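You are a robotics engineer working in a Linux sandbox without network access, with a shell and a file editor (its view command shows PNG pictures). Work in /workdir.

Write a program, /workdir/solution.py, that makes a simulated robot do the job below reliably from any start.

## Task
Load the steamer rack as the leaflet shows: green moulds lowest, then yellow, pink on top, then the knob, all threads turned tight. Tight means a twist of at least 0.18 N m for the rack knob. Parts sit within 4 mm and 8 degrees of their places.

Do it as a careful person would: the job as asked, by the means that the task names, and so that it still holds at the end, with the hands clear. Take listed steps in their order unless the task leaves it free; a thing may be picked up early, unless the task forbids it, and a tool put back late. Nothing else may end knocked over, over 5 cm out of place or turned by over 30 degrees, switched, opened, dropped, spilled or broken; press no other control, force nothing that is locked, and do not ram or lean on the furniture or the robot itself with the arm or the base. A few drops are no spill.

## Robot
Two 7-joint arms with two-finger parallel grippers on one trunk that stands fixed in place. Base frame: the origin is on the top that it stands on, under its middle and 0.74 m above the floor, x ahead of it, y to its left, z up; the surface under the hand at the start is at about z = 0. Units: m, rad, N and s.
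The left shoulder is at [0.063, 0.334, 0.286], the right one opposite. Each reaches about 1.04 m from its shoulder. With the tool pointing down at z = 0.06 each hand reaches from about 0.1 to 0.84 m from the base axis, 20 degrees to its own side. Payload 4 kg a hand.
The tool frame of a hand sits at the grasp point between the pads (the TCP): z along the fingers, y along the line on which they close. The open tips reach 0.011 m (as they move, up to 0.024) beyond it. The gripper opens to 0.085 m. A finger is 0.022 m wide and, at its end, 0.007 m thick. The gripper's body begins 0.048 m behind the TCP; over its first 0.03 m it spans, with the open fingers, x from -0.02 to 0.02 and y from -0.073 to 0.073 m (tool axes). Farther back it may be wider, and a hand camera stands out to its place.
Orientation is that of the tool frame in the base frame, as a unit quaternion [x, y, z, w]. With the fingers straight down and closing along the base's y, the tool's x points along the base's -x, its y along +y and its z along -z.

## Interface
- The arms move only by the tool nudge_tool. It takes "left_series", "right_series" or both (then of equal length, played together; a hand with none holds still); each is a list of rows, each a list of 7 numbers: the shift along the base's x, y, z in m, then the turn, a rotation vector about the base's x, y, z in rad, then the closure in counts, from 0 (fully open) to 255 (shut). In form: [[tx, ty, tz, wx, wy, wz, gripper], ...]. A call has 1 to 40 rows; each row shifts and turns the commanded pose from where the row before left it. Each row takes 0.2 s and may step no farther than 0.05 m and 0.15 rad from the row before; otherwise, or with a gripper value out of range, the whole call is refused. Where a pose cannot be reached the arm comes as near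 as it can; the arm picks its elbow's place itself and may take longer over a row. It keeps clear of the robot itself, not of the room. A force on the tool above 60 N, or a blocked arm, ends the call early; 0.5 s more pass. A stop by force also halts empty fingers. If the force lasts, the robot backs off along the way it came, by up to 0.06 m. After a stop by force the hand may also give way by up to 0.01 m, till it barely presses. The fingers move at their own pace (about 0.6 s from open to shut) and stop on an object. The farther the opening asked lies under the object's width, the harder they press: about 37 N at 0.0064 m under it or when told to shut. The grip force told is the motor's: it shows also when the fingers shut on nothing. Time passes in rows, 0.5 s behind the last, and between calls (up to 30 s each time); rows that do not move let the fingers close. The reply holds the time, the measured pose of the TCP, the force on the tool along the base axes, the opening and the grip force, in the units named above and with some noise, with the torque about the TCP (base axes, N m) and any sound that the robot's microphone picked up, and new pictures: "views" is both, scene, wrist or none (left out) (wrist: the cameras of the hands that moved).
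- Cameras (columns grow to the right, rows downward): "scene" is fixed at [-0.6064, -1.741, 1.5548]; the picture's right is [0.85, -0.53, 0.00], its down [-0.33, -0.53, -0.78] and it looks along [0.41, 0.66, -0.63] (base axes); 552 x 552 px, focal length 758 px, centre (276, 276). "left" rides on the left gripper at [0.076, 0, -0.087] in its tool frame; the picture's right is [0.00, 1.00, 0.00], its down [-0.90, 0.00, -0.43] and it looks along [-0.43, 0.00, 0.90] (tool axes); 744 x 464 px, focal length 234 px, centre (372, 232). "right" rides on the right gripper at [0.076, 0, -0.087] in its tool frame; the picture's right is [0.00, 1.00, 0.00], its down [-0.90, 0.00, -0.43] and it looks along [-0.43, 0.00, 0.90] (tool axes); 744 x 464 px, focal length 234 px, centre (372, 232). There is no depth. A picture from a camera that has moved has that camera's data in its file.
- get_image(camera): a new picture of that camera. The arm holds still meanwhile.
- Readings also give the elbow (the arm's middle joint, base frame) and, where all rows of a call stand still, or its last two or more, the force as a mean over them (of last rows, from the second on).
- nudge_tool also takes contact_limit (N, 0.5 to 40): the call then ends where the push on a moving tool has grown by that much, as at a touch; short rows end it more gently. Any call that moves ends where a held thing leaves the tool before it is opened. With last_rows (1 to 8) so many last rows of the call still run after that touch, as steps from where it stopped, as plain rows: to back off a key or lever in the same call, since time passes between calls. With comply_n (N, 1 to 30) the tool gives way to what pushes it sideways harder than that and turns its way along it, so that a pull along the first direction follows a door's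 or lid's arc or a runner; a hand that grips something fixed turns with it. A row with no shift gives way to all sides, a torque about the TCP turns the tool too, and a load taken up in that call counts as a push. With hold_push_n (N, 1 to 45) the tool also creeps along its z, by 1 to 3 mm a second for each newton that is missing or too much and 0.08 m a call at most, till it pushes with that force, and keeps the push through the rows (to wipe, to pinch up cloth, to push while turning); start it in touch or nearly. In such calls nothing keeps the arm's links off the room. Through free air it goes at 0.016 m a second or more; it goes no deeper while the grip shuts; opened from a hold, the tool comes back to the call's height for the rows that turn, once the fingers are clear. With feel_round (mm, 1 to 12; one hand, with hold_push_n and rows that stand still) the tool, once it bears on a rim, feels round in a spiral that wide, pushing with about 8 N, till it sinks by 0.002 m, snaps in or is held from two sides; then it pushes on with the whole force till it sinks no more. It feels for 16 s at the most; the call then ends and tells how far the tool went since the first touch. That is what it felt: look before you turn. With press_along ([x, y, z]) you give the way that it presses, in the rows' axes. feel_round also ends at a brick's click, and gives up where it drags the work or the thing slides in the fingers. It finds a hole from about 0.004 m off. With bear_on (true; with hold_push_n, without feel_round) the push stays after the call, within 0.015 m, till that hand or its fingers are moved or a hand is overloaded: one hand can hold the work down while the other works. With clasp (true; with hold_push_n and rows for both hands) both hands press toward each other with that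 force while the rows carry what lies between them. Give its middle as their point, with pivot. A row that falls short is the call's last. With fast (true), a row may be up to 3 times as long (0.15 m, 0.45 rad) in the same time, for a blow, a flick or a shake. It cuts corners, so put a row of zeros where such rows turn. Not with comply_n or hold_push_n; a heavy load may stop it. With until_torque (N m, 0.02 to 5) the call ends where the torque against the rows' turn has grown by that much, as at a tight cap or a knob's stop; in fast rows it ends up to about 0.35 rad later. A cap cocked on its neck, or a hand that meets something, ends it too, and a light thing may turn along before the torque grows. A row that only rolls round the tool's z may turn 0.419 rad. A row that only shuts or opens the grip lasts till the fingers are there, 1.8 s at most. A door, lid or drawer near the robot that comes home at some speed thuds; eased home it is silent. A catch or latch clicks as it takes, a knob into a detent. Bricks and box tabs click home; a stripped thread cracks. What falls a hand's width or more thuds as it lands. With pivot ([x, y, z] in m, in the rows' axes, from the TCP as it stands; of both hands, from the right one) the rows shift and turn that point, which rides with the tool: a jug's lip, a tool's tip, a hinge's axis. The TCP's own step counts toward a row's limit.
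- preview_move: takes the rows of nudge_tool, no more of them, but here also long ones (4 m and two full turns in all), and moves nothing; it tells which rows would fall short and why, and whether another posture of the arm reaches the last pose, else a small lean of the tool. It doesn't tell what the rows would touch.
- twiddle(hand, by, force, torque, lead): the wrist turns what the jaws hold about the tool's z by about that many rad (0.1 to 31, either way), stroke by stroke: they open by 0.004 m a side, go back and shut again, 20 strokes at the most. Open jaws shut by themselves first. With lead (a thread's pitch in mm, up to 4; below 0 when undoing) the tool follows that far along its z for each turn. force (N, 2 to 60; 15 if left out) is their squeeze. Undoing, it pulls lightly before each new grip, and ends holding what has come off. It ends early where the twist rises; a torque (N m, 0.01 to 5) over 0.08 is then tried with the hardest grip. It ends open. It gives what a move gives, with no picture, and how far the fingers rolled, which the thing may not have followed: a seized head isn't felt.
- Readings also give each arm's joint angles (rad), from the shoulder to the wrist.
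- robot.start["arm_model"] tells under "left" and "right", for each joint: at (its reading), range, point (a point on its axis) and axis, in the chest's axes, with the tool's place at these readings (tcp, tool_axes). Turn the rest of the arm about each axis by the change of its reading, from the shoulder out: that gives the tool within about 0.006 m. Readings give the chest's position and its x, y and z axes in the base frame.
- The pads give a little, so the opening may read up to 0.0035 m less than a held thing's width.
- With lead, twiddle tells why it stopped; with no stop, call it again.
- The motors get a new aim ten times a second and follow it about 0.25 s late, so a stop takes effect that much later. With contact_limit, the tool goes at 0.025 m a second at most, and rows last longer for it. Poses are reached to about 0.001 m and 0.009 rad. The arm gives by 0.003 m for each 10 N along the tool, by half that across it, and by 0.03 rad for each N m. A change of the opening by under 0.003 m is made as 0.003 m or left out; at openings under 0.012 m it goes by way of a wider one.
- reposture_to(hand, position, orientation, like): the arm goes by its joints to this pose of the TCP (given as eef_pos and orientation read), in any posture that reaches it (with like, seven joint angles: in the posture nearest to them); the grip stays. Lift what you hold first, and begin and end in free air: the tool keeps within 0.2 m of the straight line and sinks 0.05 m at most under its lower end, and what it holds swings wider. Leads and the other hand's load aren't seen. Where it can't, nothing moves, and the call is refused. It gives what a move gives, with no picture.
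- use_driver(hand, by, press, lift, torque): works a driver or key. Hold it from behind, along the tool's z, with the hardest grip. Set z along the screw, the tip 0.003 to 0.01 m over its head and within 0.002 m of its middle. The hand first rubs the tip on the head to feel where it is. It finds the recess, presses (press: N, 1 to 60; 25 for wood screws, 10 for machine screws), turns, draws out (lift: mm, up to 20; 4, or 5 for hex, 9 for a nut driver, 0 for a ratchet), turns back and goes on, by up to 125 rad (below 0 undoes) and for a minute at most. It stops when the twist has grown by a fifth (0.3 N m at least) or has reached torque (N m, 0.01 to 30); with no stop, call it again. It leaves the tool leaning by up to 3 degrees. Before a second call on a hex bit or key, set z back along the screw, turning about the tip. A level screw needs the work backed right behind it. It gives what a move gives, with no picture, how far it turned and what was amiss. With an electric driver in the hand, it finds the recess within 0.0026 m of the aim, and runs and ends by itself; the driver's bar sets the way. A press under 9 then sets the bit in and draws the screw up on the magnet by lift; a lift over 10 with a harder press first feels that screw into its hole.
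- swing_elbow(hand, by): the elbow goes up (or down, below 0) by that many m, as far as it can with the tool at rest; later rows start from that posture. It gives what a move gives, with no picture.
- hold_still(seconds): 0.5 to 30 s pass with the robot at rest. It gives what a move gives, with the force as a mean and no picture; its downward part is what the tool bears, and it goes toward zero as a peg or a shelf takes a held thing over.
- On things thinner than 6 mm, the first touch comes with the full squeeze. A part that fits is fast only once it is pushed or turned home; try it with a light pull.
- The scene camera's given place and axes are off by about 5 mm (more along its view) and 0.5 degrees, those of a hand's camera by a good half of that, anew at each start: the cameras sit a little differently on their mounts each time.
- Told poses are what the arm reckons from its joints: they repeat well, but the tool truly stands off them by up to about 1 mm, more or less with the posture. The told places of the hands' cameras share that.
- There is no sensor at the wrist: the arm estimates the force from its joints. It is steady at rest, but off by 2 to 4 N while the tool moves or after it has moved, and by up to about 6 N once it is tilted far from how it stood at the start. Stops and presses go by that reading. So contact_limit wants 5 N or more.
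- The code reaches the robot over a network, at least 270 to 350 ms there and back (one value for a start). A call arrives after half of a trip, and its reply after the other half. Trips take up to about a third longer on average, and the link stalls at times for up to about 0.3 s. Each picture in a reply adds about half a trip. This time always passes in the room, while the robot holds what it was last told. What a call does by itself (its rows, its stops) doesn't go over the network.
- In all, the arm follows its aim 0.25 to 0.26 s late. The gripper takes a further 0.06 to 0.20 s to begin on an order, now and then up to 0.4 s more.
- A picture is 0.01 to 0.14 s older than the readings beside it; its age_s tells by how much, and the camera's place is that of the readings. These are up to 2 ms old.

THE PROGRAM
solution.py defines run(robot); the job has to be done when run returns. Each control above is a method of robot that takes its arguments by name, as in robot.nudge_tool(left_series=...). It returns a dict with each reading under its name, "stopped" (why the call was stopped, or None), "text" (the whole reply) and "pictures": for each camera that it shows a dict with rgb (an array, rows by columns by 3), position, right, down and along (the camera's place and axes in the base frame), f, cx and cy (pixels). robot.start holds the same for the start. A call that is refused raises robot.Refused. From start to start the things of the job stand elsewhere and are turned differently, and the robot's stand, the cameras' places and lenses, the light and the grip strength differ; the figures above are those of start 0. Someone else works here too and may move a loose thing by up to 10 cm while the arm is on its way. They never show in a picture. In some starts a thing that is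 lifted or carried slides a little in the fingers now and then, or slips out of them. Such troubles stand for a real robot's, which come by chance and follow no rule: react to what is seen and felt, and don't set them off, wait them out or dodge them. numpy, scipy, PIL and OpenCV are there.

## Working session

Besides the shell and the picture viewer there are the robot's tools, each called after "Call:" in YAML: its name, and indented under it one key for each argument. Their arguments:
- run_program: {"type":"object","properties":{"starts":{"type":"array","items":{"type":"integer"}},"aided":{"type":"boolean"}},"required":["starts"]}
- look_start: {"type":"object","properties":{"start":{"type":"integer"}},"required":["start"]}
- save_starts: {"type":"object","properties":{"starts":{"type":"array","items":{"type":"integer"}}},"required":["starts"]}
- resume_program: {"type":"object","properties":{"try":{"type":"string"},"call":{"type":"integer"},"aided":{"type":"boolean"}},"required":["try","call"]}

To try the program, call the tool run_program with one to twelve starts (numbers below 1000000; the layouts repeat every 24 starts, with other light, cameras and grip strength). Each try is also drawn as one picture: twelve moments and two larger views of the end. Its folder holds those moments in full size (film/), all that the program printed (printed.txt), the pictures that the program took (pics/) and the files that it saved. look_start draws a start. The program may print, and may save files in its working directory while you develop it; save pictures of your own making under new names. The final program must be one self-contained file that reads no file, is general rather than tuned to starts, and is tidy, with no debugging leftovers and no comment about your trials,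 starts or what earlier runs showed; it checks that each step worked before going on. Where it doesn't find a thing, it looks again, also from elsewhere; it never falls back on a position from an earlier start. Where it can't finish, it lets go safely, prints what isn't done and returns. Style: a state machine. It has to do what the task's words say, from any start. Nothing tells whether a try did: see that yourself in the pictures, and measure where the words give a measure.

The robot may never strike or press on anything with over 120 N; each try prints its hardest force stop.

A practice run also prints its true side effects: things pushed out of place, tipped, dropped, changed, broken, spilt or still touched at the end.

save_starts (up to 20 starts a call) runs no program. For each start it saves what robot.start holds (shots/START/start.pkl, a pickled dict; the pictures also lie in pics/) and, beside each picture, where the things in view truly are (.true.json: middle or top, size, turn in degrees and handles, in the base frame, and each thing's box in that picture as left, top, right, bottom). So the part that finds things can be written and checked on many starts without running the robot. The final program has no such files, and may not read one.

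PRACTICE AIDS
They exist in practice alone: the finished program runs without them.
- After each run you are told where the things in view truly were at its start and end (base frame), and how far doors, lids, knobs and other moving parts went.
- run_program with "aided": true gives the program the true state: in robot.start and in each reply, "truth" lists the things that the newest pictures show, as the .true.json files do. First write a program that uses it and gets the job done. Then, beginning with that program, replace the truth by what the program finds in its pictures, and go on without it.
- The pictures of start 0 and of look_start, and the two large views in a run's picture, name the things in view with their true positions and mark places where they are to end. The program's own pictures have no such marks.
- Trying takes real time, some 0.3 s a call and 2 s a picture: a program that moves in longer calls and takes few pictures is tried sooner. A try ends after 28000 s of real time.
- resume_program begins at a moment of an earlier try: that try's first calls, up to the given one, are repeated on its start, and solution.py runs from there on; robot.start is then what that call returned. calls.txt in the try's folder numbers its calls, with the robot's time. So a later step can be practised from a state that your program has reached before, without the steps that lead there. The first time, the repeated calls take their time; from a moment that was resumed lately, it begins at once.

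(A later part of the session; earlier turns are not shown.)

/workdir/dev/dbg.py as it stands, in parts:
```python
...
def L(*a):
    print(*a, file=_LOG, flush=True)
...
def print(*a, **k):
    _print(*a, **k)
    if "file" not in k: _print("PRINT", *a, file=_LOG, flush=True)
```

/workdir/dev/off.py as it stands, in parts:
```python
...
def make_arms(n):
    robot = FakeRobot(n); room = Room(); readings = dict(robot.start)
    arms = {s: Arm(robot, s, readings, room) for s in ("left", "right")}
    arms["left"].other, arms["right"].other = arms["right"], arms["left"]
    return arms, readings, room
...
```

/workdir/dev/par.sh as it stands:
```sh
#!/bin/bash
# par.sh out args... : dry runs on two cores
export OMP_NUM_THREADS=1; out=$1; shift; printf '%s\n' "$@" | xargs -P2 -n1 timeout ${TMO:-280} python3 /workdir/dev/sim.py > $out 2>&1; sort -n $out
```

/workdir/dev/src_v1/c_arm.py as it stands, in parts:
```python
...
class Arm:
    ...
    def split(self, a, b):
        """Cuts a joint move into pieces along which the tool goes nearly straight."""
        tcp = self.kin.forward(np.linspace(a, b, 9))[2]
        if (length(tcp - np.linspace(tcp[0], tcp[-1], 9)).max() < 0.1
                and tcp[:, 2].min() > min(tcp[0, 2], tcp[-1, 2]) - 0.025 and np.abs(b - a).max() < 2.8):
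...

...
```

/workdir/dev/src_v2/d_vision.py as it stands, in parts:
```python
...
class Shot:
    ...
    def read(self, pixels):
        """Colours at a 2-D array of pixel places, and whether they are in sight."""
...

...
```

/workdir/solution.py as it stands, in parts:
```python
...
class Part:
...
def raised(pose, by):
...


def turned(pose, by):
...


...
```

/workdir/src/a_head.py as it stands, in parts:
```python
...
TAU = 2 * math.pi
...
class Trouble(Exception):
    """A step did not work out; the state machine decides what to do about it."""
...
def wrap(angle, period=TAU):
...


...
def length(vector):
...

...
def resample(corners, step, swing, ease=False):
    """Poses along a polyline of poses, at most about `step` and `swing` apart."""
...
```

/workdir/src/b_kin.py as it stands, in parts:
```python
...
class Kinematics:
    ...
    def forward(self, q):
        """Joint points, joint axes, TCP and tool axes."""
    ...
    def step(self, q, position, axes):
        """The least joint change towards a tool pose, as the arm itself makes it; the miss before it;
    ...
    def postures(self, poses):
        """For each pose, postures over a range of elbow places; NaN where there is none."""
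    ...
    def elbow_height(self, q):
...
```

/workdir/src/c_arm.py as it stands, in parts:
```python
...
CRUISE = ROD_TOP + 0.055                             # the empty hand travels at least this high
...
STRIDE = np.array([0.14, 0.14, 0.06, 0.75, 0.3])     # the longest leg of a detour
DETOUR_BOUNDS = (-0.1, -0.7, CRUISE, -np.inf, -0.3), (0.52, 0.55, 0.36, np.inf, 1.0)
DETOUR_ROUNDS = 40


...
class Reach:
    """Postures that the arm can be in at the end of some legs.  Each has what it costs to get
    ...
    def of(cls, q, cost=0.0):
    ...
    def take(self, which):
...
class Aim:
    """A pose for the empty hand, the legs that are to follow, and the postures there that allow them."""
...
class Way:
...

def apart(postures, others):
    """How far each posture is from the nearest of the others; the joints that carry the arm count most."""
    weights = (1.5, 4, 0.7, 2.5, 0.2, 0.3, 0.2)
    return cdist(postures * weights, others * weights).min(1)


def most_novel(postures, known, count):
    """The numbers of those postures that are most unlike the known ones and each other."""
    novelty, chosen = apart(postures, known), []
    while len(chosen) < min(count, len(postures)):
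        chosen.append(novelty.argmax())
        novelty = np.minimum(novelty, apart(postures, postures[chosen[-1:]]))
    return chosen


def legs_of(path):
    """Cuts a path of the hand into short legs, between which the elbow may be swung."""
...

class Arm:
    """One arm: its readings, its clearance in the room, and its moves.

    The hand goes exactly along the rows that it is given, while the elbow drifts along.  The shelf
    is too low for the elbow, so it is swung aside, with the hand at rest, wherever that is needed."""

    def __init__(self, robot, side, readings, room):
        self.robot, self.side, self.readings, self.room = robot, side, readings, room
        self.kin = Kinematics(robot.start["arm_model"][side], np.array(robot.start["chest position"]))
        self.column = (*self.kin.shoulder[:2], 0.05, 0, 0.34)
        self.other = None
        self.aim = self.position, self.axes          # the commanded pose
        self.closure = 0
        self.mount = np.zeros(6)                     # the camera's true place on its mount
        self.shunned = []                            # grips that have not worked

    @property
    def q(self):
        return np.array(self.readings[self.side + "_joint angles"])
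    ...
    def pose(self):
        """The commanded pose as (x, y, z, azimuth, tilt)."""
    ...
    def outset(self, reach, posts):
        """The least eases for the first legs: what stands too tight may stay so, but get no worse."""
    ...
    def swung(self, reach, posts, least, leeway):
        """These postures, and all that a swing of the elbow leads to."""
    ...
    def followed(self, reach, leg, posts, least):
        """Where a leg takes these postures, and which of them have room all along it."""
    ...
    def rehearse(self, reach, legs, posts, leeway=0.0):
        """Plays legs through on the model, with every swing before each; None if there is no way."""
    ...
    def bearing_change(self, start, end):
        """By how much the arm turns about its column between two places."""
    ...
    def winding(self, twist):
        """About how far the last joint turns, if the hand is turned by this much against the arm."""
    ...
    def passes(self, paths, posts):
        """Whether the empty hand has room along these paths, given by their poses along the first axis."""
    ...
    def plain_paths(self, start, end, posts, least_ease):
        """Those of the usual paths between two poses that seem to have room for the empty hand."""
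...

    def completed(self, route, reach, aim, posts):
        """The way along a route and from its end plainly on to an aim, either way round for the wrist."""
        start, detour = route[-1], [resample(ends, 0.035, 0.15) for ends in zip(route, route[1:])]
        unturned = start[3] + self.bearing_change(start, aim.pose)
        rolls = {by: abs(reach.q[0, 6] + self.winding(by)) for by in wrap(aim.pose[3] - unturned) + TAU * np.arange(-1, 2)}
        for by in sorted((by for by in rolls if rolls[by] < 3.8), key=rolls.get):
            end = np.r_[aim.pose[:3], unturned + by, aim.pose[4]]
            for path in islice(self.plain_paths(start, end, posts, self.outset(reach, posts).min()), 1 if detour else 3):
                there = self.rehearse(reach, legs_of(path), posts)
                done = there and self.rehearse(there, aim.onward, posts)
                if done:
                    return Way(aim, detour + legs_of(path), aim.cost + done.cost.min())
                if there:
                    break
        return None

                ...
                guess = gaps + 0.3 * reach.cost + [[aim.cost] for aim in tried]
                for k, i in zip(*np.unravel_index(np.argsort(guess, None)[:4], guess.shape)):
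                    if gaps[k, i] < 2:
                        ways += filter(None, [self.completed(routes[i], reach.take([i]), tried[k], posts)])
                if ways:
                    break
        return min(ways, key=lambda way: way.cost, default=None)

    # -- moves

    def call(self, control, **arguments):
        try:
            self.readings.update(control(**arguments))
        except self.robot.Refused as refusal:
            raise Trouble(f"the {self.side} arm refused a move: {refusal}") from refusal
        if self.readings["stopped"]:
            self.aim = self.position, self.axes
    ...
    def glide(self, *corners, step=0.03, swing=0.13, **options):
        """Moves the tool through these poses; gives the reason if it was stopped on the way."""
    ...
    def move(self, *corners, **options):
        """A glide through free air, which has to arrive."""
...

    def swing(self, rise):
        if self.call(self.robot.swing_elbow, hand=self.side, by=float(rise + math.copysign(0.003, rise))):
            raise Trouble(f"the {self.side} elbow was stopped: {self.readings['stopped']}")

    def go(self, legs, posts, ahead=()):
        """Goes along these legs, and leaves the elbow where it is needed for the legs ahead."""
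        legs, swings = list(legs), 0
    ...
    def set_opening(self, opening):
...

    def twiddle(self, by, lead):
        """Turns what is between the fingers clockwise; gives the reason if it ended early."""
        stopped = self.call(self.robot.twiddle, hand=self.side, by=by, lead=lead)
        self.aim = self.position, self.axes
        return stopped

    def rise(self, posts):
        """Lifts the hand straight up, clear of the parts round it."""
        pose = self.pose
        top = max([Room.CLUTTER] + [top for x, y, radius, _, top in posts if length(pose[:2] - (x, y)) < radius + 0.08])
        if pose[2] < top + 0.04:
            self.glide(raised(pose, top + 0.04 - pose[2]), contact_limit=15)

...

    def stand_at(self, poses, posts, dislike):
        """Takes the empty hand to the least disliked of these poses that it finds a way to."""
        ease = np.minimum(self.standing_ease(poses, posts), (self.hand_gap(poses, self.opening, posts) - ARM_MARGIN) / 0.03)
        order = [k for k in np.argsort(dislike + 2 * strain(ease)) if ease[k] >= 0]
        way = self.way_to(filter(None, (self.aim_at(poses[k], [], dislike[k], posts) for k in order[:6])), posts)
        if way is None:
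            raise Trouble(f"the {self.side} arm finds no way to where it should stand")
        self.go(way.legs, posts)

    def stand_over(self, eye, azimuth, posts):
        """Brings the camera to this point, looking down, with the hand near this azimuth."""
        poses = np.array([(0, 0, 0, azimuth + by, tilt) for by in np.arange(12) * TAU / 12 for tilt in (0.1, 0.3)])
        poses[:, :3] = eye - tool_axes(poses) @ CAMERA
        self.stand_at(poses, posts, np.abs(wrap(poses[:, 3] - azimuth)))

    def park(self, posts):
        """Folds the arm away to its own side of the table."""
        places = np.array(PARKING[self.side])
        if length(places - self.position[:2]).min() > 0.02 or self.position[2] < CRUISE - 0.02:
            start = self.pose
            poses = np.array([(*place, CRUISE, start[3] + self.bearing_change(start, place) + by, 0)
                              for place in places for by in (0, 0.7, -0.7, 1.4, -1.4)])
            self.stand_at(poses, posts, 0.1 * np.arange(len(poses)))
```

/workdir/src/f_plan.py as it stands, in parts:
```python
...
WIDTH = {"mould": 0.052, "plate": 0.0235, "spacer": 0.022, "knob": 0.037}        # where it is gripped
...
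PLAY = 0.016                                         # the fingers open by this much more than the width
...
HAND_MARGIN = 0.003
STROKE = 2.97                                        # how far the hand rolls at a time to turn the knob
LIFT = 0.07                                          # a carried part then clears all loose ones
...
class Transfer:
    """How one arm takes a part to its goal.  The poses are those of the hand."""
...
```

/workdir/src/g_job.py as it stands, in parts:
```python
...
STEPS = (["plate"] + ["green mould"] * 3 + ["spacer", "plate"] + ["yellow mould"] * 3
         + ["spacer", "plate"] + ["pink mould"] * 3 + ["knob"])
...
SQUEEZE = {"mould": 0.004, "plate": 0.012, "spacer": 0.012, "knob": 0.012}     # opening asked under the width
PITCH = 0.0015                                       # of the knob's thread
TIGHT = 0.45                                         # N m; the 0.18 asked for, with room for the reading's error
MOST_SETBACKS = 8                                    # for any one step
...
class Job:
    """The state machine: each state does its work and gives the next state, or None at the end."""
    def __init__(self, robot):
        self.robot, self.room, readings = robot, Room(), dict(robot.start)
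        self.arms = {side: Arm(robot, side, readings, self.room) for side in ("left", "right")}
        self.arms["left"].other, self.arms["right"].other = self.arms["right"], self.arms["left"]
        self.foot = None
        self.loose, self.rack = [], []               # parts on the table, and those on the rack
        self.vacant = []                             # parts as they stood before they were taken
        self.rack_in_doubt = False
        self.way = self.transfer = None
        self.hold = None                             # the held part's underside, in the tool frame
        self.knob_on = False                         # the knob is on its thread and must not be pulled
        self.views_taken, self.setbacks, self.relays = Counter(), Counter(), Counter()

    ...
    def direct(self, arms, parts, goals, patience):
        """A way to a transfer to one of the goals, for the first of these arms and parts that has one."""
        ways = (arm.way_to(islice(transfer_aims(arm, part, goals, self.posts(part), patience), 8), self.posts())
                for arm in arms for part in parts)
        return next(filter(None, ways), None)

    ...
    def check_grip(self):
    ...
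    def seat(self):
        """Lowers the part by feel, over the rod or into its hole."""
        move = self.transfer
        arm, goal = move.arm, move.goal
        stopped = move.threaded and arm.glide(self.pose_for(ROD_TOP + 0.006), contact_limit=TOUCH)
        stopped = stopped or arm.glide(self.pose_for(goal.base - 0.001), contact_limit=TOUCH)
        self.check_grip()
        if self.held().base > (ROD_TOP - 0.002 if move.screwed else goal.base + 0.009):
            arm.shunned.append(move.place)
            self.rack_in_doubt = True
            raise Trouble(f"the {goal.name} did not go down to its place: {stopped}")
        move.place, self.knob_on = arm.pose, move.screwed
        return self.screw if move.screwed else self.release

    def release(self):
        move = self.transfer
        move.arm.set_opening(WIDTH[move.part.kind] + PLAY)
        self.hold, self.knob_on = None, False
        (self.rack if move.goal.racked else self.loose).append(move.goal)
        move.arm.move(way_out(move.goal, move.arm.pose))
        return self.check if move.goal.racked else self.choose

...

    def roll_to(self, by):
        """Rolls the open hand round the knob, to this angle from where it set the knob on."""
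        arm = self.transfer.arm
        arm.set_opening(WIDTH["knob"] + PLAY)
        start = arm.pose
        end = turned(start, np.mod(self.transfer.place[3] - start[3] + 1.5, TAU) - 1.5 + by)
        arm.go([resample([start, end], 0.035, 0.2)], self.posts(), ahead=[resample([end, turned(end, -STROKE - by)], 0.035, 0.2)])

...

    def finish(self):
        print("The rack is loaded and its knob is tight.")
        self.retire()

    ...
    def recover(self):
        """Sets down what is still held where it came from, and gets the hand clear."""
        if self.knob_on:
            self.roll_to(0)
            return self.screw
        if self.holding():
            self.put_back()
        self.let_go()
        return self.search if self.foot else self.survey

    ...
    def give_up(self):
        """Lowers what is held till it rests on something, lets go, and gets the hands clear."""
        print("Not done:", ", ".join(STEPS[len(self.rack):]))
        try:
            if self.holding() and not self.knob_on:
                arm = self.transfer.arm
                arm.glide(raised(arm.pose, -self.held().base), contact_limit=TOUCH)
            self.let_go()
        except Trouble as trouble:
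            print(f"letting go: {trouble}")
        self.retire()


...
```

```bash
cd /workdir; cat > /tmp/d5.py <<'E'
exec(open('/workdir/dev/off.py').read())
import re
for f in sorted(glob.glob(sys.argv[1])):
    n=int(f.split('start')[1].split('/')[0]); arms,_,_=make_arms(n); last={'l':arms['left'].q,'r':arms['right'].q}
    for l in open(f):
        m=re.match(r"  #(\d+) t\S+ ([lr]) (\S+) (\{.*?\}).* q \[([^\]]*)\]",l)
        if not m: continue
        q=np.array(m.group(5).split(),float); s=m.group(2); k=arms['left' if s=='l' else 'right'].kin
        if m.group(3)=='other' and 'lead' not in m.group(4):
            by=eval(m.group(4))['by']; rate=lambda q:length(k.step(q,*k.forward(q)[2:])[2]); got=k.elbow_height(q)-k.elbow_height(last[s])
            if abs(got-by)>.012 or min(rate(q),rate(last[s]))<.05: print(n,m.group(1),s,f'by {by:.3f} got {got:.3f} rate {rate(last[s]):.3f}->{rate(q):.3f}',last[s],q)
        last[s]=q
E
python3 /tmp/d5.py 'runs/019*/log.txt'
```

```text
0 2 l by -0.022 got -0.019 rate 0.024->0.054 [ 0.69  0.72  0.44  0.98 -0.29  1.5   0.72] [ 0.85  0.78  0.86  0.99 -0.56  1.58  0.88]
0 7 r by -0.066 got -0.069 rate 0.024->0.111 [-1.1   0.26 -1.08  1.77  0.19  1.1   0.29] [-1.25  0.65 -1.67  1.76  0.69  1.32 -0.23]
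0 28 l by -0.039 got -0.040 rate 0.020->0.079 [ 1.1   0.4   0.63  1.76 -0.41  0.91  0.68] [ 1.44  0.59  1.23  1.77 -0.78  1.11  1.02]
0 137 l by -0.019 got -0.016 rate 0.023->0.043 [ 1.74  0.37  0.76  2.02  0.58  0.75 -1.74] [ 1.94  0.46  1.07  2.03  0.36  0.68 -1.51]
0 139 l by -0.019 got -0.016 rate 0.020->0.028 [ 2.04  0.33  0.97  2.14  0.56  0.4  -1.31] [ 2.18  0.43  1.23  2.14  0.16  0.35 -0.92]
0 150 l by -0.034 got -0.032 rate 0.033->0.062 [ 0.71  0.66 -0.62  1.51  0.07  0.61  0.59] [ 0.55  0.78 -0.96  1.51  0.52  0.67  0.25]
0 169 l by 0.018 got 0.012 rate 0.056->0.034 [ 0.66  0.96 -0.64  0.99 -0.05  1.65  2.09] [ 0.75  0.92 -0.37  0.99 -0.23  1.67  2.21]
0 172 r by -0.067 got -0.071 rate 0.035->0.123 [-2.42  0.27 -1.29  2.08  0.31  1.    1.08] [-2.45  0.66 -1.7   2.08  0.7   1.24  0.56]
0 181 r by 0.319 got 0.313 rate 0.217->0.050 [-2.45  1.54 -1.7   2.29  0.77  1.57  1.44] [-2.09  0.67 -0.6   2.31  0.16  0.95  2.65]
0 185 r by 0.027 got 0.023 rate 0.064->0.035 [-2.68 -0.51 -0.76  2.22 -0.4   1.23  0.53] [-2.39 -0.39 -0.66  2.22 -0.28  1.15  0.29]
0 239 l by 0.053 got 0.049 rate 0.074->0.050 [ 1.2   0.93  1.15  2.18 -0.33  0.49 -1.28] [ 1.07  0.78  0.9   2.17  0.16  0.47 -1.78]
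0 247 l by -0.029 got -0.024 rate 0.021->0.036 [ 1.72  0.3   0.97  2.16  0.64  0.52 -1.52] [ 1.93  0.45  1.31  2.16  0.2   0.43 -1.08]
12 2 l by 0.020 got 0.016 rate 0.064->0.039 [-0.48  0.51 -1.15  1.67  0.48  1.28  2.24] [-0.37  0.42 -0.92  1.68  0.35  1.23  2.38]
12 4 r by -0.102 got -0.097 rate 0.022->0.130 [-0.215  0.321 -0.808  1.639  0.241  1.285  2.505] [-0.48  0.78 -1.66  1.63  0.78  1.59  1.94]
12 100 l by -0.015 got -0.012 rate 0.026->0.049 [ 1.13  0.52 -0.44  1.8   0.8   1.37 -2.45] [ 0.96  0.58 -0.71  1.79  0.89  1.47 -2.55]
12 109 l by -0.231 got -0.223 rate 0.019->0.198 [ 0.19  0.35 -0.56  2.22  1.52  0.56 -1.99] [-0.25  1.16 -1.74  2.21  1.75  1.71 -1.95]
12 127 r by -0.111 got -0.103 rate 0.041->0.143 [-0.07  0.51 -0.7   2.26 -0.02  1.    2.56] [-0.39  0.9  -1.34  2.26  0.41  1.1   1.9 ]
12 200 l by 0.068 got 0.062 rate 0.118->0.044 [-0.64  0.72 -1.44  1.82  0.74  1.3   1.1 ] [-0.47  0.44 -0.97  1.83  0.4   1.09  1.45]
12 252 r by -0.042 got -0.042 rate 0.027->0.074 [-0.22  0.57 -0.5   1.97  0.15  0.63  1.24] [-0.5   0.74 -0.96  1.96  0.64  0.75  0.79]
12 271 l by -0.031 got -0.032 rate 0.039->0.079 [-0.42  0.53 -0.7   1.72  0.39  1.03  2.  ] [-0.6   0.67 -1.05  1.71  0.64  1.14  1.77]
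2 1 l by -0.116 got -0.111 rate 0.048->0.140 [ 0.871  0.576  0.862  1.442  2.702 -1.325  0.019] [ 1.08  0.95  1.63  1.45  2.18 -1.69  0.43]
2 20 l by 0.023 got 0.022 rate 0.077->0.044 [ 1.45  0.52  1.31  1.74  2.54 -1.35 -1.  ] [ 1.34  0.41  1.08  1.74  2.66 -1.26 -1.13]
2 30 l by -0.062 got -0.065 rate 0.024->0.122 [ 1.95  0.17  2.    2.32  2.47 -0.93 -1.36] [ 1.54  0.58  1.99  2.32  2.23 -1.36 -0.95]
2 126 l by -0.066 got -0.053 rate 0.104->0.137 [ 2.44  0.53  2.03  2.08  2.75 -1.37  1.32] [ 2.27  0.74  2.12  2.08  2.62 -1.52  1.59]
2 142 l by 0.186 got 0.174 rate 0.199->0.148 [ 0.46  1.51  1.78  1.85  2.35 -1.66  1.75] [ 0.42  1.08  1.26  1.84  2.7  -1.29  1.28]
2 249 l by 0.039 got 0.036 rate 0.095->0.047 [ 1.19  0.74  1.08  1.64  2.6  -1.84  0.24] [ 1.    0.61  0.71  1.64  2.72 -1.72  0.03]
2 260 l by -0.028 got -0.028 rate 0.032->0.075 [ 1.3   0.44  0.79  1.74  2.78 -1.2  -0.18] [ 1.5   0.57  1.18  1.74  2.58 -1.31  0.03]
2 330 l by -0.094 got -0.094 rate 0.048->0.105 [ 0.79  0.95 -0.7   0.98  0.5   0.8   0.1 ] [ 0.65  1.21 -1.43  0.97  1.3   1.1  -0.2 ]
2 350 l by 0.039 got 0.039 rate 0.094->0.050 [ 1.04  0.91 -0.9   1.47 -1.55 -1.42  1.12] [ 1.2   0.78 -0.54  1.48 -1.75 -1.18  1.14]
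2 362 r by -0.025 got -0.023 rate 0.028->0.062 [ 1.3   0.38 -2.43  2.22  0.36  1.24 -1.79] [ 1.68  0.51 -2.29  2.22  0.48  1.35 -2.07]
2 368 r by 0.108 got 0.104 rate 0.093->0.035 [ 2.56  0.9  -2.5   2.23  0.55  1.48 -0.25] [ 1.6   0.51 -2.56  2.23  0.14  1.19  0.72]
2 370 r by 0.098 got 0.094 rate 0.042->0.057 [ 0.96  1.06 -2.83  2.26  0.17  1.24  0.17] [-0.07  0.78 -2.65  2.25 -0.33  1.44  1.36]
2 373 r by -0.087 got -0.083 rate 0.033->0.083 [-1.48  0.55 -2.51  2.33  0.01  0.72  0.53] [-0.73  0.86 -2.46  2.33  0.76  0.99 -0.47]
2 378 r by -0.023 got -0.022 rate 0.019->0.063 [-1.49  0.18 -1.91  2.06  0.09  1.1   1.12] [-1.22  0.38 -1.86  2.06  0.31  1.15  0.81]
2 384 l by 0.018 got 0.015 rate 0.058->0.029 [-1.6  -0.39 -1.8   1.87 -0.46  1.14  0.65] [-1.74 -0.29 -2.06  1.87 -0.32  1.08  0.49]
2 388 l by 0.035 got 0.032 rate 0.085->0.040 [-1.74 -0.5  -1.03  2.29 -0.48  1.13  0.39] [-1.46 -0.31 -0.98  2.29 -0.3   1.01  0.07]
2 390 l by 0.094 got 0.092 rate 0.117->0.039 [-0.96 -0.75 -0.94  2.32 -0.51  1.09 -0.32] [-0.43 -0.33 -0.94  2.32 -0.02  0.89 -1.09]
2 403 l by -0.029 got 0.000 rate 0.025->0.027 [-0.05 -0.76  0.18  2.26  0.31  1.43  2.39] [-0.04 -0.76  0.19  2.26  0.32  1.43  2.38]
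2 404 l by -0.029 got 0.000 rate 0.027->0.027 [-0.04 -0.76  0.19  2.26  0.32  1.43  2.38] [-0.04 -0.76  0.19  2.26  0.32  1.43  2.38]
2 405 l by -0.029 got 0.000 rate 0.027->0.027 [-0.04 -0.76  0.19  2.26  0.32  1.43  2.38] [-0.04 -0.76  0.19  2.26  0.32  1.43  2.38]
2 406 l by -0.029 got 0.000 rate 0.027->0.027 [-0.04 -0.76  0.19  2.26  0.32  1.43  2.38] [-0.04 -0.76  0.19  2.26  0.32  1.43  2.38]
2 407 l by -0.029 got 0.000 rate 0.027->0.027 [-0.04 -0.76  0.19  2.26  0.32  1.43  2.38] [-0.04 -0.76  0.19  2.26  0.32  1.43  2.38]
2 410 l by -0.040 got -0.039 rate 0.034->0.079 [ 0.32 -0.4   0.67  2.23  0.34  1.06  2.73] [ 0.76 -0.6   0.81  2.23  0.57  1.22  2.36]
2 420 l by 0.016 got 0.015 rate 0.050->0.030 [ 1.28  0.62  0.83  1.47 -0.46  1.26  0.08] [ 1.15  0.56  0.59  1.46 -0.32  1.22 -0.04]
2 422 l by -0.018 got -0.013 rate 0.020->0.025 [ 1.13  0.71 -0.44  1.85 -0.41  0.33  1.3 ] [ 1.02  0.76 -0.62  1.85  0.    0.31  0.92]
2 430 l by 0.047 got 0.045 rate 0.087->0.041 [ 0.64  0.91 -0.99  1.23  0.23  1.48  1.84] [ 0.83  0.76 -0.51  1.24 -0.1   1.47  2.11]
2 439 l by -0.024 got -0.018 rate 0.049->0.071 [ 0.78  0.82 -0.57  1.16  0.17  1.73  2.62] [ 0.68  0.88 -0.8   1.16  0.3   1.75  2.5 ]
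2 443 l by 0.057 got 0.052 rate 0.094->0.039 [ 0.89  0.8  -1.17  1.35  0.49  1.48  1.74] [ 1.11  0.6  -0.62  1.37  0.13  1.38  2.04]
2 446 l by -0.023 got -0.025 rate 0.026->0.061 [ 1.13  0.54  0.55  1.97 -0.41  0.74 -1.64] [ 1.35  0.64  0.9   1.98 -0.67  0.85 -1.39]
2 453 l by 0.017 got 0.015 rate 0.053->0.031 [ 1.22  0.55  0.94  2.05 -0.6   0.84 -1.24] [ 1.08  0.48  0.72  2.05 -0.46  0.77 -1.39]
7 88 l by -0.016 got -0.014 rate 0.019->0.032 [ 0.27  0.66  0.3   2.05  1.04  0.54 -2.29] [ 0.46  0.71  0.58  2.06  0.78  0.4  -2.05]
7 105 l by -0.022 got -0.014 rate 0.037->0.036 [ 1.03  0.64  0.55  2.32  1.26  0.35 -2.59] [ 1.15  0.69  0.73  2.32  1.05  0.24 -2.39]
7 106 l by -0.030 got -0.026 rate 0.036->0.016 [ 1.15  0.69  0.73  2.32  1.05  0.24 -2.39] [ 1.29  0.78  0.95  2.33  0.27  0.13 -1.61]
7 114 l by -0.142 got -0.142 rate 0.035->0.174 [-0.44  0.59 -1.24  2.1   0.43  0.3   0.36] [-0.46  1.06 -1.73  2.1   1.33  0.82 -0.45]
7 122 l by 0.137 got 0.135 rate 0.175->0.042 [-0.46  1.06 -1.71  2.1   1.34  0.81 -0.45] [-0.44  0.62 -1.27  2.11  0.59  0.32  0.21]
7 126 r by -0.073 got -0.074 rate 0.029->0.100 [-0.69 -0.37  0.74  2.29  0.16  0.75  0.26] [-0.05 -0.72  0.88  2.29  0.72  1.02 -0.47]
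7 176 l by 0.032 got 0.025 rate 0.080->0.044 [-0.73  0.6  -1.13  1.71  0.6   1.46  0.08] [-0.59  0.48 -0.84  1.71  0.46  1.36  0.24]
7 194 l by -0.017 got -0.014 rate 0.030->0.058 [ 0.44  0.37 -0.79  2.14  1.35  0.77 -1.94] [ 0.28  0.46 -1.03  2.14  1.42  0.91 -1.98]
7 198 l by 0.082 got 0.077 rate 0.124->0.043 [-0.55  0.81 -1.41  1.68  0.82  1.38  1.14] [-0.32  0.5  -0.82  1.69  0.4   1.13  1.52]
7 200 l by 0.023 got 0.020 rate 0.071->0.045 [-0.68  0.62 -0.99  1.87  0.45  1.12  2.33] [-0.56  0.53 -0.78  1.88  0.32  1.07  2.47]
7 221 r by -0.075 got -0.071 rate 0.026->0.105 [-0.3   0.51 -0.49  2.16  0.02  0.8   2.44] [-0.7   0.8  -1.14  2.14  0.55  0.93  1.83]
```

```bash
cd /workdir; mkdir -p dev/src_v3; cp src/*.py dev/src_v3/; python3 - <<'E'
s=open('src/c_arm.py').read()
s=s.replace('''DETOUR_BOUNDS = (-0.1, -0.7, CRUISE, -np.inf, -0.3), (0.52, 0.55, 0.36, np.inf, 1.0)
DETOUR_ROUNDS = 40
''','''DETOUR_BOUNDS = (-0.1, -0.7, 0.17, -np.inf, -0.3), (0.52, 0.55, 0.36, np.inf, 1.0)
''')
s=s.replace('''def apart(postures, others):
    """How far each posture is from the nearest of the others; the joints that carry the arm count most."""
    weights = (1.5, 4, 0.7, 2.5, 0.2, 0.3, 0.2)
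    return cdist(postures * weights, others * weights).min(1)
''','''def apart(postures, others):
    """How far each posture is from each of the others; the joints that carry the arm count most."""
    weights = (1.5, 4, 0.7, 2.5, 0.3, 0.5, 0.2)
    return cdist(postures * weights, others * weights)
''')
s=s.replace('''apart(postures, known), []''','''apart(postures, known).min(1), []''').replace('''apart(postures, postures[chosen[-1:]]))''','''apart(postures, postures[chosen[-1:]])[:, 0])''')
s=s.replace('''class Arm:
    """One arm''','''def legs_between(poses):
    return [resample(ends, 0.035, 0.15) for ends in zip(poses, poses[1:])]


class Detours:
    """A tree of routes for the empty hand, which branch out from the postures of some aims.

    They unwind a joint, or bring the elbow over the top of its circle, which no swing does."""

    def __init__(self, arm, aims, posts):
        self.arm, self.posts = arm, posts
        self.aims = [aim for aim in aims for _ in aim.postures]
        self.routes = [aim.pose[None] for aim in self.aims]
        self.q, self.cost = np.vstack([aim.postures for aim in aims]), np.array([aim.cost for aim in self.aims])
        self.staleness = np.zeros(len(self.q))

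    def grow(self, wanted):
        """Adds random legs to the routes that end near the wanted postures or in new ground."""
        arm, posts, draw = self.arm, self.posts, self.arm.draw
        parents = np.argsort(self.staleness)[:25]
        self.staleness[parents] += 0.5
        reach = Reach.of(self.q[parents], self.cost[parents])
        least = arm.outset(reach, posts) if len(self.q) < 50 else 0.05
        reach = arm.swung(reach, posts, least, 0)
        reach = reach.take(draw.integers(len(reach.q), size=600))
        starts = np.array([self.routes[k][-1] for k in parents[reach.origin]])
        ends = np.clip(starts + STRIDE * draw.uniform(-1, 1, starts.shape), *DETOUR_BOUNDS)
        reach, free = arm.followed(reach, np.linspace(starts, ends, 6), posts, least)
        kept = np.flatnonzero(free)[most_novel(reach.q[free], self.q, 90)]
        kept = kept[arm.passes(np.linspace(starts[kept], ends[kept], 12), posts)]
        reach = reach.take(kept)
        self.aims += [self.aims[k] for k in parents[reach.origin]]
        self.routes += [np.vstack([self.routes[k], end]) for k, end in zip(parents[reach.origin], ends[kept])]
        self.staleness = np.r_[self.staleness, apart(reach.q, wanted).min(1) - 3 * apart(reach.q, self.q).min(1)]
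        self.q, self.cost = np.vstack([self.q, reach.q]), np.r_[self.cost, reach.cost]
        return np.arange(len(self.q) - len(kept), len(self.q))


class Arm:
    """One arm''')
s=s.replace('''have not worked

    @property''','''have not worked
        self.draw = np.random.default_rng(0)

    @property''')
a=s.index("    def completed("); b=s.index("    # -- moves")
s=s[:a]+'''    def completed(self, q, route, return_route, aim, posts):
        """The way along a route that ends in this posture, plainly on to the end of the aim's
        return route, with the wrist going either way round, and back along that."""
        reach, start, target = Reach.of(q), route[-1], return_route[-1]
        before, after = legs_between(route), legs_between(return_route[::-1])
        unturned = start[3] + self.bearing_change(start, target)
        rolls = {by: abs(q[6] + self.winding(by)) for by in wrap(target[3] - unturned) + TAU * np.arange(-1, 2)}
        for by in sorted((by for by in rolls if rolls[by] < 3.8), key=rolls.get):
            end = np.r_[target[:3], unturned + by, target[4]]
            for path in islice(self.plain_paths(start, end, posts, self.outset(reach, posts).min()), 1 if before or after else 3):
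                there = self.rehearse(reach, legs_of(path), posts)
                done = there and self.rehearse(there, after + aim.onward, posts)
                if done:
                    return Way(aim, before + legs_of(path) + after, aim.cost + done.cost.min() + 0.1 * len(before))
                if there:
                    break
        return None

    def detour_to(self, aims, posts, patience):
        """Grows routes from the arm and from the aims in turn, and tries to join those that come close."""
        out, back = Detours(self, [Aim(self.pose, [], self.q[None], 0.0)], posts), Detours(self, aims, posts)
        for count in range(patience):
            outs, backs = (np.arange(len(out.q)), back.grow(out.q)) if count % 2 else (out.grow(back.q), np.arange(len(back.q)))
            gaps = apart(out.q[outs], back.q[backs])
            guess = np.where(gaps < 2, gaps + 0.3 * (out.cost[outs, None] + back.cost[backs]), np.inf)
            for _ in range(3):
                if np.isfinite(guess).any():
                    row, column = np.unravel_index(guess.argmin(), guess.shape)
                    guess[row], guess[:, column], i, k = np.inf, np.inf, outs[row], backs[column]
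                    way = self.completed(out.q[i], out.routes[i], back.routes[k], back.aims[k], posts)
                    if way:
                        return way
        return None

    def way_to(self, aims, posts, patience):
        """The cheapest way found to one of these aims, which come the likeliest first; or None."""
        tried, ways = [], []
        for aim in aims:
            tried.append(aim)
            ways += filter(None, [self.completed(self.q, self.pose[None], aim.pose[None], aim, posts)])
            if ways and min(way.cost for way in ways) < aim.cost + 0.8 + 0.3 * len(tried):
                break
        if tried and not ways:
            return self.detour_to(tried, posts, patience)
        return min(ways, key=lambda way: way.cost, default=None)

'''+s[b:]
s=s.replace("def stand_at(self, poses, posts, dislike):","def stand_at(self, poses, posts, dislike, patience):")
s=s.replace("for k in order[:6])), posts)","for k in order[:6])), posts, patience)")
s=s.replace("np.abs(wrap(poses[:, 3] - azimuth)))","np.abs(wrap(poses[:, 3] - azimuth)), 40)")
s=s.replace("0.1 * np.arange(len(poses)))","0.1 * np.arange(len(poses)), 150)")
s=s.replace('''    def swing(self, rise):
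        if self.call(self.robot.swing_elbow, hand=self.side, by=float(rise + math.copysign(0.003, rise))):
            raise Trouble(f"the {self.side} elbow was stopped: {self.readings['stopped']}")
''','''    def swing(self, rise):
        before = self.q
        stopped = self.call(self.robot.swing_elbow, hand=self.side, by=float(rise + math.copysign(0.003, rise)))
        if stopped or length(self.q - before) < 0.025:
            raise Trouble(f"the {self.side} elbow did not swing: {stopped or 'it fell short'}")
''')
open('src/c_arm.py','w').write(s)
s=open('src/g_job.py').read()
s=s.replace("patience), 8), self.posts())","patience), 8), self.posts(), 2 * patience)")
open('src/g_job.py','w').write(s)
E
VIEWS=1 TMO=500 dev/par.sh /tmp/a.txt 1 4 6 2 | cut -c1-400
```

```text
1 cpu53 t508 sw30 38v30 4 5 7 13 9v30 survey76s pL1.0 mR2.2 mR2.1 mR2.7 sL1.1 pL0.9 mR1.8 mR2.5 mR1.3 sL1.0 pL1.0 mR0.7 mR0.4 mR0.5 kL0.5
2 cpu59 t501 sw46 11 10 7 5 10 10 survey52s pL1.5 mR0.5 mR0.9 mR0.5 sL3.5 pL1.7 mR0.8 mR0.9 mR0.3 sL3.6 pL2.9 mR1.5 mR0.4 mR0.3 kL1.2(22s)
4 cpu37 t475 sw29 23v30 3 5 21 13 10v30 survey75s pL1.1 mR0.5 mR1.0 mR1.8 sL0.5 pL0.9 mR0.5 mR0.5 mR0.4 sL2.9 pL2.6 mR0.4 mR0.3 mR0.3 kL~2.2 kL2.2
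6 cpu61 t536 sw35 9 10 5 5 13 5 survey46s pL2.4 mR0.5 mR0.8 mR0.8 sL2.6 pL2.5 mR0.5 mR0.3 mL3.3(13s) sL3.0 pL1.1 mR0.7 mR0.5 mR0.3 kL0.4
```

```bash
cd /workdir; cat dev/e8.py | head -32; sed -n '281,285p' runs/019_start7/calls.txt; grep -A14 '^== align (rack 14' runs/019_start7/log.txt | grep -v 'truth near' | cut -c1-200
```

```text
import pickle
np.set_printoptions(precision=2, suppress=True, linewidth=200)
def run(robot):
    job = Job(robot); R = job.arms["left"].readings
    room = job.room; room.side_wall = 0.59; room.shelf_front = 0.3
    arm = job.arms["right"]; rng = np.random.default_rng(1); log = []
    arm.park(ANYWHERE)
    n = 0
    for k in range(3000):
        if n >= 110: break
        q0 = arm.q; t0 = R["t"]
        if n % 3 == 2:
            sw = arm.kin.swings(q0[None])[:, :, 0]; e = arm.eases(sw, ANYWHERE).min(-1); ok = np.logical_and.accumulate(e >= 0)
            z = arm.kin.elbow_height(sw) - arm.kin.elbow_height(q0); opts = z[ok & (np.abs(z) > 0.004)]
            n += 1
            if len(opts) == 0: continue
            by = float(rng.choice(opts))
            if by > 0 and by == opts.max() and arm.eases(sw[ok], ANYWHERE).min() > 0.5: by += 0.05
            arm.call(robot.swing_elbow, hand="right", by=by); log.append(("swing", q0, by, arm.q))
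            print("swing %.3f got %.3f dt %.1f" % (by, arm.kin.elbow_height(arm.q) - arm.kin.elbow_height(q0), R["t"] - t0), q0, arm.q, R["stopped"])
            continue
        r, b = rng.choice([0.18, 0.22, 0.3, 0.4, 0.5]), rng.uniform(-2.6, 0.8)
        goal = np.array([0.063 + r * math.cos(b), -0.334 + r * math.sin(b), rng.uniform(0.22, 0.3), arm.pose[3] + rng.uniform(-2.5, 2.5), rng.choice([0, 0.3, 0.66])])
        poses = resample([arm.pose, goal], 0.03, 0.13, True)[1:]
        if len(poses) > 30: continue
        track = arm.kin.follow(arm.q, poses)
        if arm.eases(track, ANYWHERE).min() < 0.2 or arm.hand_gap(poses, 0.085, ANYWHERE).min() < 0.02: continue
        n += 1; arm.glide(goal); log.append(("glide", q0, poses, arm.q))
        print(f"glide {len(poses)} dt {R['t'] - t0:.1f}", q0, arm.q, "dq", arm.q - track[-1], "miss %.3f" % length(arm.position - goal[:3]), R["stopped"])
        if R["stopped"]: break
    pickle.dump(log, open("moves.pkl", "wb"))
281 638.6 s nudge_tool
282 640.2 s nudge_tool
283 642.1 s nudge_tool
284 691.3 s twiddle
285 692.9 s nudge_tool
== align (rack 14)
  #279 t636.4 l 4 {} pos [0.3277 0.0004 0.2357] F [0.2, 0.1, 0.3] M [0.06, 0.07, -0.08] open 0.0374 grip 36.0 q [ 0.72  0.36 -0.23  1.67  0.09  1.12 -0.97] stop None 
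  #280 shot s050 left
  fit knob n1 -> [0.3262 0.0014] base 0.1859 yaw 30.0 d [-0.9 -1.  -1. ] match [0.9]
  rod [0.4034 0.0021] 0.74 [-0.3 -0.3]
  fit plate n1 -> [0.4043 0.0017] base 0.1260 yaw 1.6 d [ 0.9 -0.4  0. ] match [0.88]
  #281 t638.6 l 4 {} pos [0.4037 0.0004 0.2355] F [-0.9, 0.3, 0.3] M [-0.05, -0.31, -0.16] open 0.0374 grip 35.7 q [ 0.61  0.47 -0.24  1.49  0.12  1.19 -0.87] stop None 
== seat (rack 14)
  #282 t640.2 l 1 {'contact_limit': 8} pos [0.404  0.0001 0.2168] F [0.3, 1.3, 1.1] M [-0.3, -0.01, -0.04] open 0.0374 grip 35.5 q [ 0.61  0.49 -0.23  1.53  0.12  1.14 -0.87] stop None 
  #283 t642.1 l 2 {'contact_limit': 8} pos [0.4037 0.0009 0.2038] F [0.0, 2.5, -0.9] M [-0.16, -0.1, -0.06] open 0.0374 grip 35.8 q [ 0.61  0.5  -0.23  1.56  0.13  1.1  -0.87] stop stopped in row 2 (l
== screw (rack 14)
  #284 t691.3 l other {'by': 11.88, 'lead': 1.5} pos [0.4047 0.0007 0.1999] F [-0.8, 0.3, -0.5] M [-0.02, -0.2, 0.02] open 0.0551 grip 0.1 q [ 0.33  0.61 -0.71  1.53  0.41  1.18  1.34] stop None ['fin
  #285 t692.9 l 1 {} pos [0.4047 0.0007 0.1999] F [-1.0, 0.3, -0.6] M [-0.04, -0.21, 0.03] open 0.0526 grip 0.0 q [ 0.33  0.61 -0.71  1.53  0.41  1.18  1.34] stop None 
  #286 t699.5 l 29 {} pos [0.4043 0.0008 0.1995] F [-1.4, 1.3, 0.7] M [-0.19, -0.23, 0.19] open 0.0526 grip 0.0 q [ 0.7   0.5  -0.09  1.56  0.05  1.08 -0.8 ] stop None 
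```

```bash
cd /workdir; python3 - <<'E'
s=open('src/g_job.py').read()
a=s.index("    def roll_to("); b=s.index("    def finish(")
s=s[:a]+'''    def regrip(self, roll, stroke):
        """Takes the knob afresh, with the hand at this roll from where it set it on, and room for a stroke."""
        arm, place = self.transfer.arm, self.transfer.place
        arm.set_opening(WIDTH["knob"] + PLAY)
        start, end = arm.pose, turned(raised(place, -PITCH * min(self.turns, THREAD_TURNS)), roll)
        start[3] = place[3] + wrap(start[3] - place[3])
        arm.go([resample([start, end], 0.035, 0.2)], self.posts(), ahead=[resample([end, turned(end, stroke)], 0.035, 0.2)])
        arm.set_opening(WIDTH["knob"] - SQUEEZE["knob"])
        self.check_grip()

    def twist(self, by, push, torque, swing):
        """Turns the knob, pressing on it so that the rack's foot does not spin along.

        Tells whether the twist has grown to this torque."""
        arm = self.transfer.arm
        start = arm.pose
        stopped = arm.glide(turned(start, by), swing=swing, hold_push_n=push, until_torque=torque)
        arm.aim = arm.position, arm.axes
        self.turns += wrap(start[3] - arm.pose[3]) / TAU
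        return "torque" in (stopped or "")

    def screw(self):
        """Runs the knob down its thread by a stroke, or till it meets resistance."""
        if self.turns > 2 * THREAD_TURNS:
            print("The knob turns without getting tight.")
            return self.unscrew
        self.regrip(0, -STROKE)
        return self.tighten if self.twist(-STROKE, 8, SNUG, 0.1) else self.screw

    def tighten(self):
        self.regrip(-0.5, -0.4)
        if not self.twist(-0.4, 14, TIGHT, 0.018):
            return self.screw
        if self.turns < THREAD_TURNS - 2:
            print("The knob jams before it is down.")
            return self.unscrew
        return self.release

    def unscrew(self):
        """Takes a knob that has not run true off its thread again."""
        arm = self.transfer.arm
        while self.turns > -1:
            self.regrip(-STROKE, STROKE)
            arm.move(turned(raised(arm.pose, PITCH * STROKE / TAU), STROKE))
            self.turns -= STROKE / TAU
        self.turns = None
        raise Trouble("the knob has to be set on afresh")

'''+s[b:]
s=s.replace('''        self.knob_on = False                         # the knob is on its thread and must not be pulled''','''        self.turns = None                            # of the knob, while it is being screwed on''')
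s=s.replace('''        move.place, self.knob_on = arm.pose, move.screwed
''','''        move.place, self.turns = arm.pose, 0.0 if move.screwed else None
''')
s=s.replace("self.hold, self.knob_on = None, False","self.hold = self.turns = None")
s=s.replace('''        if self.knob_on:
            self.roll_to(0)
            return self.screw''','''        if self.turns is not None:
            return self.screw''')
s=s.replace("and not self.knob_on:","and self.turns is None:")
s=s.replace('''PITCH = 0.0015                                       # of the knob's thread
''','''PITCH, THREAD_TURNS = 0.0015, 6
SNUG = 0.3                                           # N m; more than the free thread takes
''')
open('src/g_job.py','w').write(s)
s=open('src/c_arm.py').read()
a=s.index("    def twiddle("); b=s.index("    def rise(")
s=s[:a]+s[b:]
open('src/c_arm.py','w').write(s)
s=open('src/f_plan.py').read()
s=s.replace("STROKE = 2.97 ","STROKE = 2.2  ")
open('src/f_plan.py','w').write(s)
E
cat > dev/e11.py <<'E'

def run(robot):
    job = Job(robot); _JOB[0] = job; arm = job.arms["left"]; room = job.room
    room.shelf_front, room.back_wall, room.side_wall, room.leaflet_front = 0.355, 0.72, 0.59, 0.48
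    xy = np.array([0.404, 0.001]); job.foot = Part("foot", xy)
    for name in STEPS[:-1]: job.rack.append(Part("plate", xy, 0.126, math.radians(1.6)) if name == "plate" else Part("spacer", xy, 0.1))
    goal = Part("knob", xy, 0.146); arm.closure = 180
    job.transfer = Transfer(arm, replace(goal), goal, arm.pose, None, arm.pose); job.turns = 0.0
    job.hold = (np.r_[xy, 0.155] - arm.position) @ arm.axes
    state = job.screw
    while state.__name__ != "choose":
        state = state(); L("turns", job.turns)
E
cat src/*.py dev/dbg.py dev/e11.py > solution.py
(VIEWS=1 TMO=900 nohup dev/par.sh /tmp/a.txt 0 3 5 7 8 9 10 11 12 13 14 15 16 17 18 19 20 21 22 23 1:1 2:1 4:1 6:1 17:1 0:1 > /tmp/a.out 2>&1 &)
```

```text
(no output)
```

Call:
resume_program:
  try: "019_start7"
  call: 283
  aided: true

```text
start 7: the program crashed; ended at 691 s after 15 calls; force stops 0; side effects: none; picture: runs/021_start7/film.png
truly, at the start (base frame, m): steamer rack foot middle [0.404, 0.001, 0.081], turned -52.0 degrees; steamer plate middle [0.308, 0.367, 0.014], turned -90.0 degrees; green cake mould middle [0.358, -0.24, 0.021], turned -90.0 degrees; green cake mould middle [0.28, -0.162, 0.021], turned -90.0 degrees; green cake mould middle [0.452, -0.311, 0.021], turned 166.0 degrees; rack spacer middle [0.358, 0.537, 0.013], turned -117.0 degrees; steamer plate middle [0.308, 0.203, 0.014], turned -90.0 degrees; yellow cake mould middle [0.28, -0.318, 0.021], turned -90.0 degrees; yellow cake mould middle [0.358, -0.162, 0.021], turned -90.0 degrees; yellow cake mould middle [0.436, -0.24, 0.021], turned -90.0 degrees; rack spacer middle [0.504, 0.497, 0.013], turned -67.0 degrees; steamer plate middle [0.449, 0.285, 0.014], turned -90.0 degrees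; pink cake mould middle [0.272, -0.235, 0.021], turned -7.0 degrees; pink cake mould middle [0.358, -0.318, 0.021], turned -90.0 degrees; pink cake mould middle [0.459, -0.154, 0.021], turned -38.0 degrees; rack knob middle [0.463, 0.165, 0.024], turned -90.0 degrees
truly, at the end (base frame, m): steamer rack foot middle [0.404, 0.0, 0.081], turned -52.0 degrees; steamer plate middle [0.405, 0.0, 0.136], turned 31.0 degrees; green cake mould middle [0.38, -0.039, 0.036], turned -105.0 degrees; green cake mould middle [0.451, 0.0, 0.036], turned -90.0 degrees; green cake mould middle [0.381, 0.04, 0.036], turned 91.0 degrees; rack spacer middle [0.404, 0.001, 0.113], turned 93.0 degrees; steamer plate middle [0.404, 0.0, 0.044], turned -91.0 degrees; yellow cake mould middle [0.381, 0.04, 0.082], turned -44.0 degrees; yellow cake mould middle [0.45, 0.0, 0.082], turned -30.0 degrees; yellow cake mould middle [0.381, -0.039, 0.082], turned -44.0 degrees; rack spacer middle [0.404, 0.0, 0.067], turned -127.0 degrees; steamer plate middle [0.405, 0.0, 0.09], turned 150.0 degrees; pink cake mould middle [0.449, 0.0, 0.128], turned 9.0 degrees; pink cake mould middle [0.381, 0.038, 0.128], turned -45.0 degrees; pink cake mould middle [0.382, -0.041, 0.128], turned -23.0 degrees; rack knob middle [0.404, 0.0, 0.174], turned 70.0 degrees
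Traceback (most recent call last):
  File "solution.py", line 1820, in run
    state = state(); L("turns", job.turns)
  File "solution.py", line 1779, in g
    try: n = f(self)
             ~^^^^^^
  File "solution.py", line 1652, in screw
    self.regrip(0, -STROKE)
    ~~~~~~~~~~~^^^^^^^^^^^^
  File "solution.py", line 1632, in regrip
    arm.go([resample([start, end], 0.035, 0.2)], self.posts(), ahead=[resample([end, turned(end, stroke)], 0.035, 0.2)])
    ~~~~~~^^^^^^^^^^^^^^^^^^^^^^^^^^^^^^^^^^^^^^^^^^^^^^^^^^^^^^^^^^^^^^^^^^^^^^^^^^^^^^^^^^^^^^^^^^^^^^^^^^^^^^^^^^^^^^
  File "solution.py", line 737, in go
    self.move(*(leg[1:] for leg in legs[:count]))
    ~~~~~~~~~^^^^^^^^^^^^^^^^^^^^^^^^^^^^^^^^^^^^
  File "solution.py", line 715, in move
    raise Trouble(f"the {self.side} hand did not arrive: {stopped or 'it fell short'}")
<run_path>.Trouble: the left hand did not arrive: it fell short
```

```bash
cd /workdir; cut -c1-330 runs/021_start7/log.txt
```

```text
== screw (rack 14)
  #1 t643.3 l 1 {} pos [ 0.4045 -0.0004  0.2038] F [0.0, 1.7, -0.2] M [-0.33, -0.13, 0.0] open 0.0533 grip 0.1 q [ 0.61  0.5  -0.23  1.55  0.12  1.1  -0.87] stop None 
  #2 t644.5 l 1 {} pos [ 0.4046 -0.0003  0.204 ] F [0.1, 1.5, 0.0] M [-0.29, -0.12, 0.01] open 0.0533 grip 0.1 q [ 0.61  0.5  -0.23  1.55  0.12  1.1  -0.87] stop None 
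  #3 t645.8 l 1 {} pos [0.4045 0.0009 0.2038] F [-0.1, 4.1, 0.3] M [-0.24, -0.08, -0.03] open 0.0374 grip 35.8 q [ 0.61  0.5  -0.23  1.55  0.13  1.1  -0.87] stop None 
  #4 t653.5 l 34 {'hold_push_n': 8, 'until_torque': 0.3} pos [0.4047 0.0011 0.2034] F [-0.7, 6.9, 8.4] M [-0.51, -0.04, -0.09] open 0.0374 grip 35.8 q [ 0.3   0.61 -0.77  1.54  0.45  1.17  1.04] stop None 
turns 0.3500323459677592
== screw (rack 14)
  #5 t655.1 l 1 {} pos [0.4047 0.0011 0.2035] F [1.4, 2.1, -1.3] M [-0.45, 0.09, -0.11] open 0.0533 grip 0.0 q [ 0.3   0.61 -0.77  1.54  0.45  1.17  1.04] stop None 
  #6 t656.7 l other {'by': 0.016438903127643064} pos [0.4048 0.0011 0.2036] F [0.1, 2.5, 0.4] M [-0.46, -0.1, -0.06] open 0.0533 grip 0.1 q [ 0.43  0.55 -0.53  1.54  0.3   1.13  1.18] stop None 
  #7 t662.8 l 26 {} pos [ 0.4037 -0.0001  0.1988] F [-0.4, 1.3, 0.1] M [-0.18, -0.29, -0.17] open 0.0533 grip 0.0 q [ 0.77  0.49  0.01  1.58 -0.01  1.07 -0.75] stop None 
  #8 t664.2 l 1 {} pos [0.4037 0.0009 0.1993] F [-1.1, 3.5, 1.2] M [-0.08, -0.35, -0.21] open 0.0374 grip 35.7 q [ 0.77  0.49  0.01  1.58 -0.    1.07 -0.75] stop None 
  #9 t671.8 l 34 {'hold_push_n': 8, 'until_torque': 0.3} pos [0.4048 0.0017 0.1989] F [-0.4, 0.7, 0.1] M [-0.17, -0.34, 0.1] open 0.0374 grip 36.0 q [ 0.53  0.52 -0.35  1.56  0.19  1.09  0.5 ] stop stopped in row 22 (left hand): the torque grew by the amount asked; the commanded pose is now the measured one ['stopped in row 22 (
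turns 0.5760170353549262
== tighten (rack 14)
  #10 t673.2 l 1 {} pos [0.4047 0.0018 0.1988] F [-0.6, 0.8, -0.2] M [-0.22, -0.33, 0.11] open 0.0533 grip 0.0 q [ 0.53  0.52 -0.35  1.56  0.19  1.09  0.5 ] stop None 
  #11 t676.3 l 11 {} pos [0.404  0.0009 0.2029] F [-0.1, 1.8, -0.5] M [-0.27, -0.25, -0.15] open 0.0533 grip 0.1 q [ 0.68  0.49 -0.12  1.56  0.06  1.09 -0.32] stop None 
  #12 t677.7 l 1 {} pos [0.4041 0.0011 0.2032] F [0.5, 2.3, 0.5] M [-0.26, -0.23, -0.16] open 0.0374 grip 35.9 q [ 0.68  0.49 -0.12  1.56  0.06  1.09 -0.32] stop None 
  #13 t685.8 l 34 {'hold_push_n': 14, 'until_torque': 0.45} pos [0.4043 0.0013 0.2031] F [-2.1, 6.1, 13.5] M [-0.19, -0.06, -0.04] open 0.0374 grip 35.5 q [ 0.61  0.5  -0.22  1.56  0.12  1.09  0.03] stop None 
turns 0.638645859541862
== screw (rack 14)
  #14 t687.4 l 1 {} pos [0.4043 0.0013 0.203 ] F [0.0, 1.6, 0.5] M [-0.24, -0.18, -0.06] open 0.0536 grip 0.1 q [ 0.61  0.5  -0.22  1.57  0.12  1.09  0.03] stop None 
  #15 t690.4 l 11 {} pos [0.4029 0.0002 0.1958] F [-1.3, -0.3, 1.0] M [0.08, -0.23, -0.06] open 0.0536 grip 0.1 q [ 0.75  0.5  -0.    1.57 -0.    1.08 -0.75] stop None 
!!  screw Trouble('the left hand did not arrive: it fell short')
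```

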